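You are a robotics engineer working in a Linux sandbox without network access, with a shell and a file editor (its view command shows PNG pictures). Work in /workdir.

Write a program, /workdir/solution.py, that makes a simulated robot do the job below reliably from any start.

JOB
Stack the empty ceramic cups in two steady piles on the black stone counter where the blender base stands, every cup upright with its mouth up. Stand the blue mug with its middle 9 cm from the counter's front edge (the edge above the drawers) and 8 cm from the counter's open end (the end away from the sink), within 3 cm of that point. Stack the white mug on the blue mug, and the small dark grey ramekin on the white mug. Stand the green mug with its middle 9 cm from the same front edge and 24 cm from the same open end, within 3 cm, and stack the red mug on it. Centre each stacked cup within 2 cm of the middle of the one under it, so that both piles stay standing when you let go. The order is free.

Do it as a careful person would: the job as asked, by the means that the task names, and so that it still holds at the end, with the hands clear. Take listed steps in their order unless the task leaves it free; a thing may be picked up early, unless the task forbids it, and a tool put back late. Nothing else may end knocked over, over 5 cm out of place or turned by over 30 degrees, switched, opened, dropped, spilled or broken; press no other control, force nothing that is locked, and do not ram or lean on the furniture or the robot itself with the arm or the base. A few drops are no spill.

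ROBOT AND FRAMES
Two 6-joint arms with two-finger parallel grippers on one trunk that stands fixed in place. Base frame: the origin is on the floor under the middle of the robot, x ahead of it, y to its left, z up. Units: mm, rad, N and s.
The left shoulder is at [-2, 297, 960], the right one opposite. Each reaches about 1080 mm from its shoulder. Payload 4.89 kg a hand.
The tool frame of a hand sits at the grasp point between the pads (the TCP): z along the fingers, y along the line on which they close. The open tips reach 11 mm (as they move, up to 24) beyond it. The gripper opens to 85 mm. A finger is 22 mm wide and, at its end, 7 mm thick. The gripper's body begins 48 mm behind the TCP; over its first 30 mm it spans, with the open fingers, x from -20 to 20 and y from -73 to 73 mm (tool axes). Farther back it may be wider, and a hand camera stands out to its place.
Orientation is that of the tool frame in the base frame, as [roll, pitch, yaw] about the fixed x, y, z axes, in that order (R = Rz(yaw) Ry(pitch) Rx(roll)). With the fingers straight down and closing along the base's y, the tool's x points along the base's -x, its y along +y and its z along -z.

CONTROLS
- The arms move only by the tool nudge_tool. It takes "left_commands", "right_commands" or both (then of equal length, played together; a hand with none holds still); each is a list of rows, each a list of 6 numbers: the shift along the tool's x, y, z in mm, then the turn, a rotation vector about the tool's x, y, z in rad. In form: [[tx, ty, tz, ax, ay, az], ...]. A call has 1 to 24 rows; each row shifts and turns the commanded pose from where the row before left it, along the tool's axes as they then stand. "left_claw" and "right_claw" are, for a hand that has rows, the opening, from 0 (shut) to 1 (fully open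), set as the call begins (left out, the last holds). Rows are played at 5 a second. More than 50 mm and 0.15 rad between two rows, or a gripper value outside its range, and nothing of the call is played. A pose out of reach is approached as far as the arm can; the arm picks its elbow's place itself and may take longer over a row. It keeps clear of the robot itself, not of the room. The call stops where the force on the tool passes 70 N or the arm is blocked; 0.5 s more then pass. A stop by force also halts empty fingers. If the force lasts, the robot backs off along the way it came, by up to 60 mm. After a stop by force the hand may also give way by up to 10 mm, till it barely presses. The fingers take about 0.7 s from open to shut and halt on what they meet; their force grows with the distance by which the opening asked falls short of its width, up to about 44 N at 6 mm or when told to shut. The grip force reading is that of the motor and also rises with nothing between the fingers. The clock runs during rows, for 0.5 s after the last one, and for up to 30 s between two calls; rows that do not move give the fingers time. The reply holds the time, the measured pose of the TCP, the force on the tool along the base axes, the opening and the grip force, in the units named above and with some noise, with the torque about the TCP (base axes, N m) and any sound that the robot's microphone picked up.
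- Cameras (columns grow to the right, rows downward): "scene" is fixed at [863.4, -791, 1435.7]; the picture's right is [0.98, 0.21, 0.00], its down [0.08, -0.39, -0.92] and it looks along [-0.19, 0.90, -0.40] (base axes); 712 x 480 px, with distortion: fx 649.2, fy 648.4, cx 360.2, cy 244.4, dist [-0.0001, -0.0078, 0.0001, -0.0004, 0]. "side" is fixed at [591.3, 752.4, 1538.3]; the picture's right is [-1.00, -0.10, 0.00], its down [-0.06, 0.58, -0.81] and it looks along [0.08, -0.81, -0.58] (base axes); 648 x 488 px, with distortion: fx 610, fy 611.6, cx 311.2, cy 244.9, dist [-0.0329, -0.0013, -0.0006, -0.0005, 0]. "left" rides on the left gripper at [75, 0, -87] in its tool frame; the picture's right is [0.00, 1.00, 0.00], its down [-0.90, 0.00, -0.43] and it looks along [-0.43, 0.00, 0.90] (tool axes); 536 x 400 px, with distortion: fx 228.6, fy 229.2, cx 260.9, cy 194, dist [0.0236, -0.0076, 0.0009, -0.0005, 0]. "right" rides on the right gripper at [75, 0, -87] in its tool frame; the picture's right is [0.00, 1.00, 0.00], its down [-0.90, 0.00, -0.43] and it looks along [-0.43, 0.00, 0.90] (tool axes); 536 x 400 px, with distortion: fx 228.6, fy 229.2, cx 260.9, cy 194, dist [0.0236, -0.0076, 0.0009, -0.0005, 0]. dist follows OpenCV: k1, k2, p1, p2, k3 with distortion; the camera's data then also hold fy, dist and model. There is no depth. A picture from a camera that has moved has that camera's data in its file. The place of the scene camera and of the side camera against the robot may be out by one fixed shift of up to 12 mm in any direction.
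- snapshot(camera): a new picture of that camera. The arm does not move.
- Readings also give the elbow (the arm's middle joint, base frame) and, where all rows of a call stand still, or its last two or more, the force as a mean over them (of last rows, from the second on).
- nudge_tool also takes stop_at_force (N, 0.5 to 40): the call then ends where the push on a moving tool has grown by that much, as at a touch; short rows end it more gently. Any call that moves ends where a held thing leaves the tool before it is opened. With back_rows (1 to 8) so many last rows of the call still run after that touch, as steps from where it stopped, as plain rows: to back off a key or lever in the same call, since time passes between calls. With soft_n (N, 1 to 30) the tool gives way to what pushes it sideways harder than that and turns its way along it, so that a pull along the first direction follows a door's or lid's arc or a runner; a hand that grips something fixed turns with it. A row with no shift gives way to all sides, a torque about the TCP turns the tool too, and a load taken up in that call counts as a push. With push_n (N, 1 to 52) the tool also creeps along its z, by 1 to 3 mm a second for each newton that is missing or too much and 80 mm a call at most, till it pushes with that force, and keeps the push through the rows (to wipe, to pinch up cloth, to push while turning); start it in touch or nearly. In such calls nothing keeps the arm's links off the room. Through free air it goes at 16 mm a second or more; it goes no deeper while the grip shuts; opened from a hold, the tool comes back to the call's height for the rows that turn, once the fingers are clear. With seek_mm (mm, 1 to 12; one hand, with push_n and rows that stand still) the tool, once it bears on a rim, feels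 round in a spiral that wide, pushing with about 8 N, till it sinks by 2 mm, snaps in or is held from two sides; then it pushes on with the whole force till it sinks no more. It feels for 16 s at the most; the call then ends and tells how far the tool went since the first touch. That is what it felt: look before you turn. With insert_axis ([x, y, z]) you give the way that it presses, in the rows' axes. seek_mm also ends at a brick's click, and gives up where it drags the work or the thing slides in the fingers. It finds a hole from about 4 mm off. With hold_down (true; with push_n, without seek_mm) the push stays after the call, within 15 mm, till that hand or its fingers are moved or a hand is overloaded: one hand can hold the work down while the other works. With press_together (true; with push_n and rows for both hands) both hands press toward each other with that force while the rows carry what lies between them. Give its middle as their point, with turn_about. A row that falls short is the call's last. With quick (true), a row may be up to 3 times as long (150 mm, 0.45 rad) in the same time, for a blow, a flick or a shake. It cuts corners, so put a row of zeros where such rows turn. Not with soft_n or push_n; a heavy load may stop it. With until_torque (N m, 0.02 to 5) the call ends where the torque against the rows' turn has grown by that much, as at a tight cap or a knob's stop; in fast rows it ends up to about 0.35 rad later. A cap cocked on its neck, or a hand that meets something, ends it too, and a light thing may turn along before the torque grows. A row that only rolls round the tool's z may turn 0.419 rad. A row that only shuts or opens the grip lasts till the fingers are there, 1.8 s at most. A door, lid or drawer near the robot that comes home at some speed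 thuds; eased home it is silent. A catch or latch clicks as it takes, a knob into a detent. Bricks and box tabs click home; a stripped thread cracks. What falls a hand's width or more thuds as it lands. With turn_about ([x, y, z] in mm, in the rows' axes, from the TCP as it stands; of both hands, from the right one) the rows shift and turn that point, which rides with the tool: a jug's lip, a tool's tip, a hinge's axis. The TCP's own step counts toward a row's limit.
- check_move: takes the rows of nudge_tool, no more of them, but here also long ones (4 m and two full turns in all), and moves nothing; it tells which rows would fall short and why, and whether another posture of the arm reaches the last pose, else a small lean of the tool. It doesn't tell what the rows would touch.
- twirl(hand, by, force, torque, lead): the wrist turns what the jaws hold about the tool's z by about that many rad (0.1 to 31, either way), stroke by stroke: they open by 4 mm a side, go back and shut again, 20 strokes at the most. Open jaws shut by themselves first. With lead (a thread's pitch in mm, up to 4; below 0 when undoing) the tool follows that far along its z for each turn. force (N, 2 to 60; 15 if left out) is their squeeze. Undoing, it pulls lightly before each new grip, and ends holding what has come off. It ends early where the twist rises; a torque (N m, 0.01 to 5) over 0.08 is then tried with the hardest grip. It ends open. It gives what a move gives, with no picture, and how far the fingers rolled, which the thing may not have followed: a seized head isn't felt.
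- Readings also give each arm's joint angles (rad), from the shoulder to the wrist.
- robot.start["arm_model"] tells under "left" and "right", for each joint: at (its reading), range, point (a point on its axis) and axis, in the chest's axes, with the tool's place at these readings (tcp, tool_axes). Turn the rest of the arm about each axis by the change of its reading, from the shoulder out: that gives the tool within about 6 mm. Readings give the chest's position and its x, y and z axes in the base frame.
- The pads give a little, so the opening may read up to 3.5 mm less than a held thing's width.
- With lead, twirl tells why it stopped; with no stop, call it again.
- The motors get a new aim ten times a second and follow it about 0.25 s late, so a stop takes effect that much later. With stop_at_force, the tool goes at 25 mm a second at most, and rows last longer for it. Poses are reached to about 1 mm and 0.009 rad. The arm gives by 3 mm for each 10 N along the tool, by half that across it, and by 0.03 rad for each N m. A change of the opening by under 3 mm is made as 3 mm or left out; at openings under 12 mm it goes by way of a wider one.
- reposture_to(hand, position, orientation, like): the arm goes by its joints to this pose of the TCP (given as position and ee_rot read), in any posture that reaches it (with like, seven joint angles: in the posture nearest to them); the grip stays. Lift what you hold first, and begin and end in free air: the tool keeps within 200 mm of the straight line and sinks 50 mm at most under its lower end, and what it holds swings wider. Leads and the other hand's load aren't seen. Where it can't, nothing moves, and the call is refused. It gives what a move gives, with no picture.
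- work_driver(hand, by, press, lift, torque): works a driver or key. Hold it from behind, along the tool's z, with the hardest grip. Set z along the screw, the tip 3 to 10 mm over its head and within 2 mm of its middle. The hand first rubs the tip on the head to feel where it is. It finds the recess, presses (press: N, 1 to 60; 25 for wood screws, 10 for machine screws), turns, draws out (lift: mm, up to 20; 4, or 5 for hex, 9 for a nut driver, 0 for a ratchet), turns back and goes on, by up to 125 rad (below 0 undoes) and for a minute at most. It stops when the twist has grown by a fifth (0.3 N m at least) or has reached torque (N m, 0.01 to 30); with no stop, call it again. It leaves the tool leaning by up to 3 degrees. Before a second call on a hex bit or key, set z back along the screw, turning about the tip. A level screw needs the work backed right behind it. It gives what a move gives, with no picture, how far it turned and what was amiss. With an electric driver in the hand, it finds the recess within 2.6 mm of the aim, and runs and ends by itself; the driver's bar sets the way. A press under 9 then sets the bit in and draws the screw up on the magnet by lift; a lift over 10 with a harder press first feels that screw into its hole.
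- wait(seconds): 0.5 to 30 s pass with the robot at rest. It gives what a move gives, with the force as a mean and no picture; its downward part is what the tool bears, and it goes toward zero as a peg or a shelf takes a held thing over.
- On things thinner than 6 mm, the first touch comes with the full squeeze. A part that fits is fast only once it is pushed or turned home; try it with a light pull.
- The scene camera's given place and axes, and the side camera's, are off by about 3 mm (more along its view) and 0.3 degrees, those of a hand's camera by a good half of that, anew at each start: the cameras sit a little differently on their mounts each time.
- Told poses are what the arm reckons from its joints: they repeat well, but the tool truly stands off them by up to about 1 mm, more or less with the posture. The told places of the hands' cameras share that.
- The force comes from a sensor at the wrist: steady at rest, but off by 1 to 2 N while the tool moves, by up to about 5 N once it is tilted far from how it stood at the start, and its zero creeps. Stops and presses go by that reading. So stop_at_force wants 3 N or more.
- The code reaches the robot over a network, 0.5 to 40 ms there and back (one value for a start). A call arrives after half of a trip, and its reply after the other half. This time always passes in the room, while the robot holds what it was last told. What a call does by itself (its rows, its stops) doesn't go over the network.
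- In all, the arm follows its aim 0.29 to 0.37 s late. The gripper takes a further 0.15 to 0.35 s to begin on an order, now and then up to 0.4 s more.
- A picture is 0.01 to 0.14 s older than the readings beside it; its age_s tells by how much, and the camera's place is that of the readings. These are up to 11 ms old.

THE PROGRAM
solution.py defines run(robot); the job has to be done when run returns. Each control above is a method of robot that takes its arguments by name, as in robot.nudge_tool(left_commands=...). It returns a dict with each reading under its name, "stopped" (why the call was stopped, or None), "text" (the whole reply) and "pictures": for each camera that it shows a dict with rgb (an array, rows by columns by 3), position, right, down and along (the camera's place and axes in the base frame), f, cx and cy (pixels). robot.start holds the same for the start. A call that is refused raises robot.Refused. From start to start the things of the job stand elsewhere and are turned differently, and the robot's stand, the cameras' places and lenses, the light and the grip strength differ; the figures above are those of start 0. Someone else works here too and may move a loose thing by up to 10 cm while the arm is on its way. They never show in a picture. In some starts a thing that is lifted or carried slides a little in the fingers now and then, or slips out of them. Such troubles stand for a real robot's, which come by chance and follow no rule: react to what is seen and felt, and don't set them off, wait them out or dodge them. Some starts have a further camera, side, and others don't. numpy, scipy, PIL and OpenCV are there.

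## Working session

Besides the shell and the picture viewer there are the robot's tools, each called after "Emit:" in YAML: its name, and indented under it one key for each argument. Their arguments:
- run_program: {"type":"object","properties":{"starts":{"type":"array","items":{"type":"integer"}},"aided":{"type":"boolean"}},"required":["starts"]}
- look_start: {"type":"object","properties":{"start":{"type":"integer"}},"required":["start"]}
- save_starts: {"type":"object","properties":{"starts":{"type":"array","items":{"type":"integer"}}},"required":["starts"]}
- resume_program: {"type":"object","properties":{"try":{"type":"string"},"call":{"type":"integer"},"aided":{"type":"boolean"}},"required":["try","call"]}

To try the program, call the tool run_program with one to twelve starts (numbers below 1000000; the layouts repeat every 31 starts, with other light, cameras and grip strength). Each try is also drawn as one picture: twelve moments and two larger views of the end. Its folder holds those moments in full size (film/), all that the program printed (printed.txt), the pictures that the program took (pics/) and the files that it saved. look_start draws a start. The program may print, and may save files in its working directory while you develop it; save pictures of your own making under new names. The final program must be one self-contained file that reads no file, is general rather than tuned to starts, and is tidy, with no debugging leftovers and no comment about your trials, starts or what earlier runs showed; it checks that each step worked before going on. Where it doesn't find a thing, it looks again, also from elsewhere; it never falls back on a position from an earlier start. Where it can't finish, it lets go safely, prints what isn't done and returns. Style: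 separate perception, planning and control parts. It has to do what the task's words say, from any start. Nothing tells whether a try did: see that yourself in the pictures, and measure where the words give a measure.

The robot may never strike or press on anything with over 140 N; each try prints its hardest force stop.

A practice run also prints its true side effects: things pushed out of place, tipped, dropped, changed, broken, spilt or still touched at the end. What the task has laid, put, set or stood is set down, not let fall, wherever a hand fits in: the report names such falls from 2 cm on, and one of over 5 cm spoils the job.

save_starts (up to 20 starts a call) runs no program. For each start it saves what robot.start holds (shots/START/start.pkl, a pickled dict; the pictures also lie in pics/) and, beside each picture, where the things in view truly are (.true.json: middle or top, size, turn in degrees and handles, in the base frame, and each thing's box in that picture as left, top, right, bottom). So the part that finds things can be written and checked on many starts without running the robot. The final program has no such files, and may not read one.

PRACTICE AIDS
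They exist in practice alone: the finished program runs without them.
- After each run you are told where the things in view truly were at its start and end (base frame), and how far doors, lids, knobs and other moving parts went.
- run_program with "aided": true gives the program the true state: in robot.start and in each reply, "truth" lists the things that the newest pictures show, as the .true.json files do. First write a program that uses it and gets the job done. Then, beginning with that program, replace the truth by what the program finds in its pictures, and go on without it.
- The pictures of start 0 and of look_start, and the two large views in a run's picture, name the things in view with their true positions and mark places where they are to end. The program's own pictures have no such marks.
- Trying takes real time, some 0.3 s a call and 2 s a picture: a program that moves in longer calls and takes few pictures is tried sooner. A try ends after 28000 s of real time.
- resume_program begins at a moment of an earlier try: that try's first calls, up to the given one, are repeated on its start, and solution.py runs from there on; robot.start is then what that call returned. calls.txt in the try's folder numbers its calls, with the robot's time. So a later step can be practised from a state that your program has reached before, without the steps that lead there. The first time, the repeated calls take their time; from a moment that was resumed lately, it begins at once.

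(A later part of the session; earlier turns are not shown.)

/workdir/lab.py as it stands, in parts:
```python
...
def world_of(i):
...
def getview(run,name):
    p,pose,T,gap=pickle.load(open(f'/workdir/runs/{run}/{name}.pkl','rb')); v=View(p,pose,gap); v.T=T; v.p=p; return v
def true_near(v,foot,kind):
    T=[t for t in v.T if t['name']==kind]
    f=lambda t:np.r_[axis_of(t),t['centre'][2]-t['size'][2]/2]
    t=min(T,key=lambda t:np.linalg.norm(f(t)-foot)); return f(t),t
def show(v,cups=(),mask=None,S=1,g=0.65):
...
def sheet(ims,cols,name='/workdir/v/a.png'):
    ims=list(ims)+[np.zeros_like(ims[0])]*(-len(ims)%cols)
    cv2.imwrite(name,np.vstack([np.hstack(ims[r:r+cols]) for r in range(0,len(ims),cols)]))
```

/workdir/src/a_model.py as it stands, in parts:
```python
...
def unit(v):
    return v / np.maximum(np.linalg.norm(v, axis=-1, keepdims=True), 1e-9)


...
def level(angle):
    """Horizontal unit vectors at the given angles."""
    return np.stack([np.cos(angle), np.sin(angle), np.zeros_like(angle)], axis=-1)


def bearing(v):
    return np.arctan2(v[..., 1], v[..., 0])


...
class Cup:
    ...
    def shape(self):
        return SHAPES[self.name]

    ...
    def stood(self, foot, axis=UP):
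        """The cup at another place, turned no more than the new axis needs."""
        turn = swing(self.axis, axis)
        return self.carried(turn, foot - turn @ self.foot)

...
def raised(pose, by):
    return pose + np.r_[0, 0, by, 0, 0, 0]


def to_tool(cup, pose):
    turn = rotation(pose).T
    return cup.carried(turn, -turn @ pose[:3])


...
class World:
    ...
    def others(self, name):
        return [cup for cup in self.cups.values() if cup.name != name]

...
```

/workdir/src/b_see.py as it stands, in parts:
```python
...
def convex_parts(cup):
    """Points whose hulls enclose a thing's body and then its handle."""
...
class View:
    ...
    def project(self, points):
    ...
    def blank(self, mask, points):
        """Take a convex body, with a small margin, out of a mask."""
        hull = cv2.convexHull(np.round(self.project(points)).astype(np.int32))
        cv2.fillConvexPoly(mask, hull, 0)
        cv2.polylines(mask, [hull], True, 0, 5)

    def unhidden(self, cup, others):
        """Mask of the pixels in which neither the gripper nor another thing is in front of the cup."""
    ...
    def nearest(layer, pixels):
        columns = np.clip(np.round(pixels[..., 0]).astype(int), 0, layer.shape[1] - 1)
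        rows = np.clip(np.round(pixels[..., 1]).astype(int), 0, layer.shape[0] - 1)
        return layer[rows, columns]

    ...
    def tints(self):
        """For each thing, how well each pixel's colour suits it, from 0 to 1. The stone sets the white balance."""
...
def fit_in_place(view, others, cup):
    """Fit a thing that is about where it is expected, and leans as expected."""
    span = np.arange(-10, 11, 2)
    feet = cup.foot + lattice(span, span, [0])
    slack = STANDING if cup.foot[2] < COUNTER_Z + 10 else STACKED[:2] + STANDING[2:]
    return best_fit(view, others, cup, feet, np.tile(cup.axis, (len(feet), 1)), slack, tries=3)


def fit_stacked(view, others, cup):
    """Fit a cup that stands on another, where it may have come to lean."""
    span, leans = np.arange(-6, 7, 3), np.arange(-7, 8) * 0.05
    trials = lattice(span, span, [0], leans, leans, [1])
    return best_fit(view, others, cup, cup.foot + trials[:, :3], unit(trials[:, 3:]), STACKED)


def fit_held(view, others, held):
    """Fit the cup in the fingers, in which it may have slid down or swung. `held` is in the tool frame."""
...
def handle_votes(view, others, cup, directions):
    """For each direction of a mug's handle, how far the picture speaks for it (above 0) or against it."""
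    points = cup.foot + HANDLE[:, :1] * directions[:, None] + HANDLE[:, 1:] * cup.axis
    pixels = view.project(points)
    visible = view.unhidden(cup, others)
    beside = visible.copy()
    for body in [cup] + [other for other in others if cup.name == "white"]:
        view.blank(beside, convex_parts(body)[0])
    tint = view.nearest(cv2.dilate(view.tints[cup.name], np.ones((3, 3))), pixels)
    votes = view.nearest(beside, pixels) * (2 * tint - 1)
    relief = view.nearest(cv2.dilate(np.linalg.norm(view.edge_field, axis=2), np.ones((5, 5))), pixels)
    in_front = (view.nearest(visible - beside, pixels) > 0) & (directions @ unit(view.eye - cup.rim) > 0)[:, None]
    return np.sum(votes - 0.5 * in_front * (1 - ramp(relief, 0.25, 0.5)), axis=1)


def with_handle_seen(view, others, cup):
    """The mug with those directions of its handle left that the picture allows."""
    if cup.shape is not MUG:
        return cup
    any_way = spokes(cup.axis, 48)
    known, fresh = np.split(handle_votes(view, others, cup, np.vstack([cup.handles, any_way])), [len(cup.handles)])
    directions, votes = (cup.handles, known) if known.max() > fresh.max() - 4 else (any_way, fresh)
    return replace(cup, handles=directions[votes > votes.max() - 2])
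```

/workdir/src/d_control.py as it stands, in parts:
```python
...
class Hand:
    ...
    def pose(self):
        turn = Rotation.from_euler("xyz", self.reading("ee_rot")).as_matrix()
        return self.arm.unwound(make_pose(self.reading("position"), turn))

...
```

```bash
cd /workdir; cat > t5.py <<'E'
exec(open('lab.py').read())
for i in range(1,9):
    W=world_of(i)
    for vn in ('survey1','edge','blue_hover','white_hover','green_hover','red_hover'):
        v=getview(f'004_start{i}',vn)
        for n in ('blue','green','red','white'):
            if 'hover' in vn and not vn.startswith(n): continue
            f=fit_in_place(v,W.others(n),W.cups[n])
            if f.evidence<.3: continue
            cup=f.cup; D=level(bearing(W.cups[n].handle)+np.radians(np.arange(48)*7.5))
            px=v.project(cup.foot+HANDLE[:,:1]*D[:,None]+HANDLE[:,1:]*cup.axis)
            vis=v.unhidden(cup,W.others(n)); bes=vis.copy(); v.blank(bes,convex_parts(cup)[0])
            front=(v.nearest(vis-bes,px)>0)&(D@unit(v.eye-cup.rim)>0)[:,None]
            rel=v.nearest(cv2.dilate(np.linalg.norm(v.edge_field,axis=2),np.ones((3,3))),px)
            k=front.sum(1)>=5
            if k.any(): print(i,vn,n,'TRUE' if k[0] else '',np.array([np.percentile(rel[j][front[j]],35) for j in np.flatnonzero(k)]))
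E
python t5.py
```

```text
1 survey1 blue  [0.45 0.38 0.55 0.59]
1 survey1 green  [0.48 0.51 0.63 0.65 0.48 0.49 0.42 0.64 0.69 0.51]
1 survey1 red  [0.8  0.55 0.25 0.23 0.26 0.48 0.68 0.76 0.74]
1 edge blue  [0.64 0.4  0.36 0.4  0.73]
1 edge green  [0.6  0.53 0.5  0.35 0.41 0.32 0.39 0.52 0.68 0.58]
1 edge white  [0.62 0.4  0.13 0.18]
2 survey1 blue  [0.46 0.42 0.58]
2 survey1 green  [0.43 0.53 0.54 0.4  0.42 0.4  0.45 0.57 0.61 0.71]
2 edge blue  [0.62 0.26 0.33 0.28 0.56]
2 edge green  [0.62 0.54 0.4  0.45 0.34 0.33 0.3  0.35 0.75 0.61]
2 edge white  [0.65 0.49 0.24 0.27 0.55]
3 survey1 blue  [0.41 0.53]
3 survey1 green  [0.57 0.76 0.69 0.46 0.44 0.5  0.59 0.71 0.6  0.7 ]
3 survey1 red  [0.68 0.71 0.48 0.37 0.22 0.47 0.67 0.8  0.85 0.76]
3 edge blue  [0.55 0.37 0.3  0.39]
3 edge white  [0.39]
4 survey1 blue  [0.66 0.73 0.37 0.6  0.64]
4 survey1 green  [0.7  0.72 0.57 0.52 0.5  0.6  0.43 0.52 0.5 ]
4 survey1 red  [0.82 0.81 0.4  0.17]
4 edge blue TRUE [0.65 0.46 0.29 0.34 0.21 0.46 0.71]
4 edge green  [0.37]
4 edge white  [0.84 0.37 0.2  0.11 0.16]
5 survey1 blue  [0.45 0.56 0.56]
5 survey1 green  [0.66 0.81 0.56 0.57 0.49 0.65 0.72 0.67 0.74]
5 survey1 red  [0.75 0.67 0.51 0.26 0.37 0.5  0.8  0.79 0.78 0.65]
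5 edge blue  [0.67 0.58 0.43 0.35 0.44]
5 edge green  [0.72 0.21 0.21 0.66 0.72]
5 edge white  [0.79 0.37 0.29 0.11 0.23]
6 survey1 blue  [0.4]
6 survey1 green  [0.56 0.62 0.7  0.56 0.43 0.41 0.59 0.6  0.64]
6 survey1 red  [0.21 0.19 0.31 0.38 0.69 0.77 0.75 0.81]
6 edge blue  [0.54 0.31 0.38 0.39]
6 edge green  [0.33 0.7 ]
6 edge white  [0.4]
7 survey1 blue  [0.5  0.32 0.38 0.47 0.73]
7 survey1 green  [0.6  0.43 0.51 0.62 0.68 0.6 ]
7 survey1 red  [0.74 0.71 0.62 0.26 0.74]
7 edge blue  [0.49 0.5  0.24 0.27 0.36 0.6 ]
7 edge green  [0.61]
7 edge white  [0.65 0.27 0.31]
8 survey1 blue  [0.67 0.68 0.45 0.59 0.7 ]
8 survey1 green  [0.7  0.76 0.74 0.55 0.39 0.49 0.55 0.68 0.71]
8 survey1 red  [0.8  0.83 0.69 0.3  0.16 0.23 0.3  0.62 0.77 0.79 0.72]
8 edge blue TRUE [0.57 0.56 0.28 0.31 0.39]
8 edge green  [0.51 0.58 0.55 0.42 0.29 0.21 0.37 0.49 0.7 ]
```

```bash
cd /workdir; python - <<'E'
s=open('/workdir/src/b_see.py').read()
a=s.index("    visible = view.unhidden(cup, others)\n");b=s.index("def with_handle_seen")
s=s[:a]+'''    beside = view.unhidden(cup, others)
    for body in [cup] + (others if cup.name == "white" else []):
        view.blank(beside, convex_parts(body)[0])
    tint = view.nearest(cv2.dilate(view.tints[cup.name], np.ones((3, 3))), pixels)
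    return np.sum(view.nearest(beside, pixels) * (2 * tint - 1), axis=1)


'''+s[b:]
open('/workdir/src/b_see.py','w').write(s)
E
cat > t6.py <<'E'
exec(open('lab.py').read())
F=lambda f:f'{f.evidence:.2f}({f.on_edges:.2f} {f.in_view:.1f} {f.glaze:.1f})'
for i in map(int,sys.argv[1:]):
    W=world_of(i); run=f'004_start{i}'
    for n,below in [('blue',None),('white','blue'),('green',None),('red','green'),('ramekin','white')]:
        kind='ramekin' if n=='ramekin' else 'mug'; t0=time.time()
        def err(v,c):
            p,t=true_near(v,c.foot,kind if c.name==n else 'mug'); m=(c.foot+c.rim)/2
            return np.r_[m[:2]-p[:2],c.foot[2]-c.shape.radius*np.sin(c.lean)-t['foot_top_z'][0],np.degrees(c.lean),t['tilt']]
        v=getview(run,n+'_hover'); f=fit_in_place(v,W.others(n),W.cups[n]); print(i,n,'hover',F(f),err(v,f.cup))
        v=getview(run,n+'_lift'); held=to_tool(f.cup,raised(v.pose,-22))
        f=fit_held(v,W.others(n),held); print('    lift',F(f),err(v,f.cup),'slid',to_tool(f.cup,v.pose).foot-held.foot); 
        if f.evidence<.12: break
        held=to_tool(f.cup,v.pose)
        for st in ('over','down'):
            v=getview(run,n+'_'+st); f=fit_held(v,W.others(n),held); s=f'    {st} {F(f)} {err(v,f.cup)} slid {to_tool(f.cup,v.pose).foot-held.foot}'; held=to_tool(f.cup,v.pose)
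            W.cups[n]=f.cup
            if below:
                g=fit_in_place(v,W.others(below),W.cups[below]); s+=f' low {F(g)} off {f.cup.foot-g.cup.rim}'
            print(s)
        v=getview(run,n+'_free')
        f=fit_stacked(v,W.others(n),W.cups[n].stood(W.cups[n].foot)) if below else fit_in_place(v,W.others(n),W.cups[n].stood(np.r_[W.cups[n].foot[:2],914]))
        W.cups[n]=f.cup; s=f'    free {F(f)} {err(v,f.cup)}'
        if below:
            g=fit_in_place(v,W.others(below),W.cups[below]); s+=f' low {F(g)} off {f.cup.foot-g.cup.rim}'
        print(s,round(time.time()-t0,1))
E
python t6.py 1 2 3 4 | sed 's/  */ /g'
```

```text
1 blue hover 0.60(0.91 0.9 0.9) [2.68 1.79 0.23 0.05 0. ]
 lift 0.34(0.89 0.5 0.8) [2.77 1.68 0.3 1.35 1. ] slid [-0.5 -2.03 1.13]
 over 0.06(0.93 0.5 0.4) [3.28 1.39 0.53 1.14 1. ] slid [-0.08 -0.12 0.02]
 down 0.08(0.93 0.5 0.4) [ 2.5 1.42 -0.24 1.02 0. ] slid [0.06 0.28 0.13]
 free 0.60(0.90 0.9 1.0) [3.02 1.81 0.3 0.09 0. ] 1.2
1 white hover 0.62(0.92 0.9 0.9) [2.95 1.27 0.2 0.17 0. ]
 lift 0.38(0.97 0.5 1.0) [3.1 1.18 0.15 1.15 1. ] slid [-1.11 -2.3 1.6 ]
 over 0.33(0.98 0.5 0.7) [3.42 1.65 1.01 3.14 3. ] slid [-4.17 -0.01 1.7 ] low 0.25(0.82 0.5 0.7) off [ 2.82 2.82 19.73]
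 down 0.36(1.00 0.5 0.8) [3.05 1.35 0.9 3.12 3. ] slid [-0.01 0.11 -0.37] low 0.22(0.83 0.5 0.7) off [ 3.55 2.72 -1.23]
 free 0.65(0.96 0.9 0.9) [3.64 1.07 1.56 5.84 6. ] low 0.17(0.86 0.3 0.7) off [ 3.3 2.07 -2.55] 1.7
1 green hover 0.60(0.85 1.0 1.0) [-1.06 -0.8 1.89 0.06 0. ]
 lift 0.16(0.81 0.6 0.6) [-1.36 -1.41 1.82 1.05 1. ] slid [-0.35 -1.94 1.76]
 over 0.07(0.87 0.6 0.4) [-0.52 -1.35 2.08 2.35 3. ] slid [-1.95 1.58 2.27]
 down 0.12(0.88 0.6 0.5) [-0.37 -1.25 2.4 2.31 3. ] slid [ 0.1 0.94 -0.27]
 free 0.63(0.88 1.0 0.9) [ 0.3 -0.97 1.41 0.12 0. ] 0.9
1 red hover 0.67(0.92 1.0 1.0) [4.31 1.26 1.65 0.06 0. ]
 lift 0.39(0.91 0.6 0.9) [3.27 0.2 2.11 1.37 1. ] slid [ 4.3 -1.3 9.75]
 over 0.41(0.94 0.6 0.9) [3.24 1.05 1.81 1.71 2. ] slid [-3.18 0.59 2.33] low 0.35(0.92 0.6 0.8) off [ 3.62 -2.34 12.16]
 down 0.42(0.95 0.6 0.9) [3.49 0.78 1.68 1.72 2. ] slid [0.15 0.04 0.32] low 0.24(0.98 0.4 0.7) off [ 2.91 -1.41 -1.33]
 free 0.65(0.90 1.0 1.0) [4.22 0.91 3.16 7.08 7. ] low 0.20(0.96 0.4 0.7) off [ 2.22 -3.49 -2.23] 1.4
1 ramekin hover 0.47(0.76 1.0 0.8) [ 0.07 -1.41 1.67 0.09 0. ]
 lift 0.29(0.75 0.6 1.0) [-0.28 -0.98 3.1 4.67 4. ] slid [0.18 4.65 4.39]
 over 0.21(0.63 0.6 1.0) [-0.09 -1.03 4.51 8.63 11. ] slid [-4.26 -1.38 5.3 ] low 0.30(0.89 0.6 0.7) off [12.13 7.9 18.05]
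 down 0.18(0.58 0.6 0.9) [ 0.86 -0.65 3.55 7.99 10. ] slid [-0.44 0.13 1.15] low 0.21(0.65 0.5 0.9) off [14.62 6.94 -3.07]
 free 0.51(0.77 1.0 0.8) [-0.64 -0.95 3.3 6.6 6. ] low 0.28(0.86 0.5 0.9) off [9.18 7.06 3.51] 1.4
2 blue hover 0.58(0.88 0.9 0.9) [ 2.43 -0.51 -0.25 0.05 0. ]
 lift 0.36(0.93 0.5 1.0) [ 2.54 -0.96 -0.68 1.73 1. ] slid [-0.71 -3.24 0.42]
 over 0.07(0.90 0.5 0.4) [ 2.77 -0.29 -0.44 1.1 1. ] slid [-0.08 0.31 0.25]
 down 0.14(0.86 0.5 0.5) [ 3.39 -0.27 -0.7 1.12 1. ] slid [-0.12 -0.13 -0.03]
 free 0.55(0.86 0.9 0.9) [ 3.08 -1.08 -0.34 0.11 0. ] 0.8
2 white hover 0.62(0.92 0.9 0.9) [ 3.7 -0.31 0.26 0.16 0. ]
 lift 0.36(0.92 0.5 1.0) [ 3.13 -0.87 -0.19 1.21 1. ] slid [ 0.52 -1.55 1.66]
 over 0.35(0.93 0.5 0.8) [ 2.48 -1.12 0.25 1.17 1. ] slid [ 0.11 -0.12 -0.43] low 0.19(0.72 0.5 0.7) off [ 0.12 -0.35 20.2 ]
 down 0.29(0.94 0.5 0.7) [ 2.64 -1.33 0.26 1.16 1. ] slid [-0.01 0.03 0.03] low 0.16(0.79 0.4 0.7) off [ 0.18 -0.52 -2.55]
 free 0.64(0.95 0.9 0.9) [ 3.11 -1.01 -0.66 2.02 1. ] low 0.09(0.60 0.3 0.7) off [ 0.25 -1.1 -2.9 ] 1.4
2 green hover 0.62(0.87 1.0 1.0) [ 2.13 -1.35 0.48 0.14 0. ]
 lift 0.34(0.89 0.5 0.9) [ 2.02 -1.6 0.26 0.87 1. ] slid [-2.92 -3.01 0.79]
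 over 0.37(0.94 0.5 0.8) [ 2.08 -1.92 -0.15 0.92 0. ] slid [-0.21 0.58 -0.03]
 down 0.36(0.93 0.5 0.8) [ 2.19 -1.61 -0.17 0.56 0. ] slid [-0.28 -0.03 0.05]
 free 0.64(0.92 1.0 1.0) [ 2.19 -1.91 0.25 0.1 0. ] 1.0
2 red hover 0.66(0.91 1.0 1.0) [ 2.32 -1.78 0.81 0.18 0. ]
 lift 0.13(0.59 0.5 0.7) [ 1.76 -2.13 2.61 1.97 1. ] slid [-0.24 -1.24 -1.05]
 over 0.11(0.48 0.5 0.9) [ 0.14 -5.62 8.07 1.59 1. ] slid [ 0.39 -2.84 -6.15] low 0.27(0.85 0.5 0.7) off [-4.1 -6.06 28.44]
 down 0.13(0.53 0.5 0.9) [ 0.21 -6.3 9.5 0.16 0. ] slid [-0.73 0.11 -0.82] low 0.20(0.96 0.4 0.7) off [-3.96 -5.75 6.68]
 free 0.65(0.90 1.0 1.0) [ 2.94 -1.56 1.42 1.96 2. ] low 0.20(0.95 0.4 0.7) off [-0.54 -0.98 -2.31] 1.6
2 ramekin hover 0.37(0.79 1.0 0.6) [-2.7 -1.24 2.94 0.08 0. ]
 lift 0.24(0.68 0.6 1.0) [-3.83 -0.27 3.35 4.07 3. ] slid [0.02 4.17 1.74]
 over 0.26(0.71 0.6 1.0) [-2.65 -0.13 3.27 3.81 3. ] slid [-0.26 0.12 1.09] low 0.27(0.87 0.5 0.7) off [-0.85 1.85 22.68]
 down 0.26(0.70 0.6 1.0) [-2.97 -0.45 3.16 3.01 2. ] slid [-0.09 -0.13 -1.09] low 0.18(0.91 0.4 0.7) off [-1.57 1.9 3.68]
 free 0.54(0.79 1.0 0.9) [-1.89 -0.45 3.38 1.29 1. ] low 0.17(0.96 0.3 0.7) off [-0.38 0.31 1.39] 1.6
3 blue hover 0.59(0.89 0.9 0.9) [-0.6 0.56 0.1 0.07 0. ]
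 lift 0.37(0.92 0.6 1.0) [0.03 0.88 0.7 1.15 1. ] slid [-1.53 -1.96 1.97]
 over 0.18(0.98 0.6 0.5) [0.2 0.28 0.08 0.9 1. ] slid [-0.1 -0.02 0.18]
 down 0.22(0.97 0.6 0.6) [-1. 0.45 -0.2 0.8 0. ] slid [0.11 0.4 0.15]
 free 0.61(0.91 0.9 1.0) [-0.57 1.02 0.03 0.09 0. ] 0.9
3 white hover 0.67(0.97 0.9 0.9) [-0.61 0.18 0.14 0.18 0. ]
 lift 0.40(0.97 0.6 0.8) [-0.77 0.36 -0.08 0.93 1. ] slid [-0.88 -1.15 1.88]
 over 0.36(0.92 0.6 0.8) [-0.95 0.3 0.23 0.64 0. ] slid [ 0.23 -0.05 -0.13] low 0.22(0.79 0.5 0.7) off [-1.1 -1.45 22.71]
 down 0.34(0.95 0.6 0.7) [-0.57 -0.06 -0.33 0.79 1. ] slid [-0.24 -0.26 0.06] low 0.20(0.95 0.4 0.7) off [-0.08 -0.53 -2.65]
 free 0.64(0.94 0.9 1.0) [-0.53 0.24 0.55 1.12 1. ] low 0.17(0.91 0.3 0.7) off [-0.1 -0.65 -2.66] 1.8
3 green hover 0.64(0.89 1.0 1.0) [-0.67 1.13 0.35 0.19 0. ]
 lift 0.34(0.85 0.6 0.9) [-1.7 0.98 -0.3 0.62 0. ] slid [-1.82 1.64 2.5 ]
 over 0.24(0.72 0.5 0.8) [ 1.93 -5.3 0.29 0.6 0. ] slid [ 1.42 1.71 -0.79]
 down 0.23(0.69 0.5 0.8) [ 1.48 -4.72 0.3 0.56 0. ] slid [-0.77 0.29 -0.24]
 free 0.56(0.81 1.0 0.9) [ 1.89 -5. 0.62 0.15 0. ] 1.1
3 red hover 0.62(0.87 1.0 1.0) [0.75 1.58 0.13 0.09 0. ]
 lift 0.18(0.51 0.7 1.0) [-4.93 -1.38 4.7 7.7 1. ] slid [ 4.81 -0.55 -11.72]
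 over 0.17(0.52 0.6 0.8) [-3.06 -2.49 6.23 4.43 1. ] slid [-3.03 -5.5 3.5 ] low 0.27(0.80 0.5 0.8) off [-3.51 -9.37 27.73]
 down 0.17(0.53 0.6 0.8) [-2.89 0.08 1.09 8.24 1. ] slid [ 3.66 5.79 -0.56] low 0.19(0.96 0.3 0.7) off [-8.42 -3.01 3.53]
 free 0.64(0.89 1.0 1.0) [0.34 1.27 1.94 2.6 2. ] low 0.09(0.93 0.2 0.7) off [-0.57 -1.84 -3. ] 1.4
3 ramekin hover 0.52(0.79 1.0 0.8) [-2.27 -0.31 0.63 0.08 0. ]
 lift 0.27(0.73 0.6 1.0) [-3.45 0.14 1.77 5.36 4. ] slid [0.17 4.83 5.2 ]
 over 0.24(0.67 0.6 1.0) [-2.94 0.72 1.33 4.99 4. ] slid [-0.47 -0.15 0.53] low 0.34(0.89 0.5 0.8) off [ 1.24 4.03 21.32]
 down 0.24(0.66 0.6 1.0) [ 0.34 -0.33 -6.32 5.29 3. ] slid [ 0.04 -1.75 6.12] low 0.14(0.74 0.4 0.7) off [ 3.79 1.55 -4.53]
 free 0.42(0.68 1.0 0.8) [-1.26 0.84 0.66 0.97 1. ] low 0.19(0.95 0.3 0.7) off [ 3.36 1.88 -1.49] 1.6
4 blue hover 0.59(0.89 0.9 0.8) [ 0.75 0.39 -1.45 0.07 0. ]
 lift 0.36(0.88 0.6 0.8) [-0.23 0.92 -1.57 0.9 0. ] slid [ 0.19 -0.46 1.54]
 over 0.38(0.92 0.6 0.9) [ 2.08 0.24 -0.7 0.63 1. ] slid [-0.25 0.61 0.38]
 down 0.38(0.91 0.6 0.9) [ 2.27 -0.12 -1.72 0.66 0. ] slid [-0.16 0.21 0.13]
 free 0.59(0.90 0.9 1.0) [ 1.94 -0.38 -0.93 0.07 0. ] 1.1
4 white hover 0.64(0.94 0.9 0.9) [ 0.16 0.25 -1.45 0.17 0. ]
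 lift 0.37(0.94 0.6 0.8) [ 0.52 0.11 -1.69 1.1 1. ] slid [-0.44 -1.63 0.68]
 over 0.39(0.96 0.5 0.9) [ 0.75 0.68 -1.01 0.86 1. ] slid [ 0.04 -0.03 -0.38] low 0.18(0.68 0.5 0.7) off [ 1.35 0.9 21.59]
 down 0.40(0.96 0.6 0.9) [ 0.12 -0.12 -1.88 1.08 1. ] slid [ 0.17 -0.22 0.52] low 0.17(0.83 0.4 0.7) off [ 0.16 0.42 -2.64]
 free 0.63(0.94 0.9 0.9) [ 0.07 0.13 -0.89 2.22 2. ] low 0.11(0.66 0.3 0.7) off [-0.13 -1.07 -3.46] 1.5
4 green hover 0.64(0.89 1.0 1.0) [ 1.53 1.24 -0.83 0.11 0. ]
 lift 0.32(0.82 0.6 0.8) [-0.41 2.08 -1.79 1.8 1. ] slid [-1.52 1.17 3.97]
 over 0.35(0.87 0.6 0.8) [-0.78 0.06 -1.03 0.67 0. ] slid [ 1.52 0.26 -0.96]
 down 0.36(0.89 0.6 0.8) [-1.58 -0.17 -1.54 0.63 0. ] slid [0.49 0.12 0.26]
 free 0.66(0.91 1.0 0.9) [-0.76 -0.2 -0.77 0.15 0. ] 1.0
4 red hover 0.65(0.90 1.0 1.0) [-2.36 -0.55 -0.01 0.11 0. ]
 lift 0.29(0.75 0.6 0.8) [-2.47 -0.34 0.57 1. 1. ] slid [ 0.6 -3.22 1.74]
 over 0.34(0.84 0.6 0.8) [-2.32 -0.89 0.08 1.07 1. ] slid [-0.33 0.15 0.14] low 0.29(0.86 0.6 0.7) off [ 1.95 -4.45 23.42]
 down 0.34(0.84 0.6 0.8) [-2.1 -0.7 0.28 0.82 0. ] slid [0.17 0.12 0.12] low 0.26(0.90 0.5 0.7) off [ 1.96 -3.95 0.6 ]
 free 0.66(0.91 1.0 1.0) [-2.43 -0.42 10.9 21.37 21. ] low 0.17(0.90 0.3 0.7) off [ 4.62 -11.82 0.56] 1.4
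4 ramekin hover 0.23(0.66 1.0 0.6) [-3.16 -0.32 -0.78 0.02 0. ]
 lift 0.22(0.64 0.6 1.0) [-3.46 -1.3 0.7 4.7 4. ] slid [-0.82 -5.4 2.47]
 over 0.24(0.68 0.6 1.0) [-2.84 -0.36 -0.24 4.18 4. ] slid [0.36 0.61 0.29] low 0.34(0.90 0.6 0.8) off [ 1.76 -4.9 25.18]
 down 0.29(0.77 0.6 1.0) [-3.17 -0.53 0.31 4.01 3. ] slid [ 0.03 0.02 -0.08] low 0.21(0.95 0.4 0.7) off [ 1.88 -3.98 1.05]
 free 0.49(0.74 1.0 0.8) [-2.7 0.05 0.01 4.31 3. ] low 0.19(0.96 0.3 0.7) off [ 2.46 -3.36 1.61] 1.5
```

```bash
cd /workdir; cat > t7.py <<'E'
exec(open('lab.py').read())
ims=[]
for i,n,st in ((1,'blue','over'),(1,'green','over'),(2,'red','lift'),(2,'red','over'),(3,'red','lift'),(3,'green','over')):
    W=world_of(i); run=f'004_start{i}'
    v=getview(run,n+'_hover'); f=fit_in_place(v,W.others(n),W.cups[n])
    v=getview(run,n+'_lift'); held=to_tool(f.cup,raised(v.pose,-22))
    v=getview(run,n+'_'+st); f=fit_held(v,W.others(n),held); print(f.on_edges,f.glaze,np.degrees(v.pose[3:]))
    ims.append(show(v,[f.cup],S=2)[:600,230:830]); 
sheet(ims,3)
E
python t7.py
```

```text
0.9344419790112141 0.3756958310003055 [50.   10.08  0.09]
0.8780972584260275 0.3927822379293414 [79.79 27.9   0.21]
0.5852068043352353 0.6650398962079432 [30.23 28.19 -0.32]
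0.4454278567974239 0.961457609832998 [30.11 28.02 -0.21]
0.5093136419767638 0.9662711118954476 [19.92 34.89 -0.21]
0.45238066382015313 0.824237731169238 [-189.68   27.9    -0.21]
```

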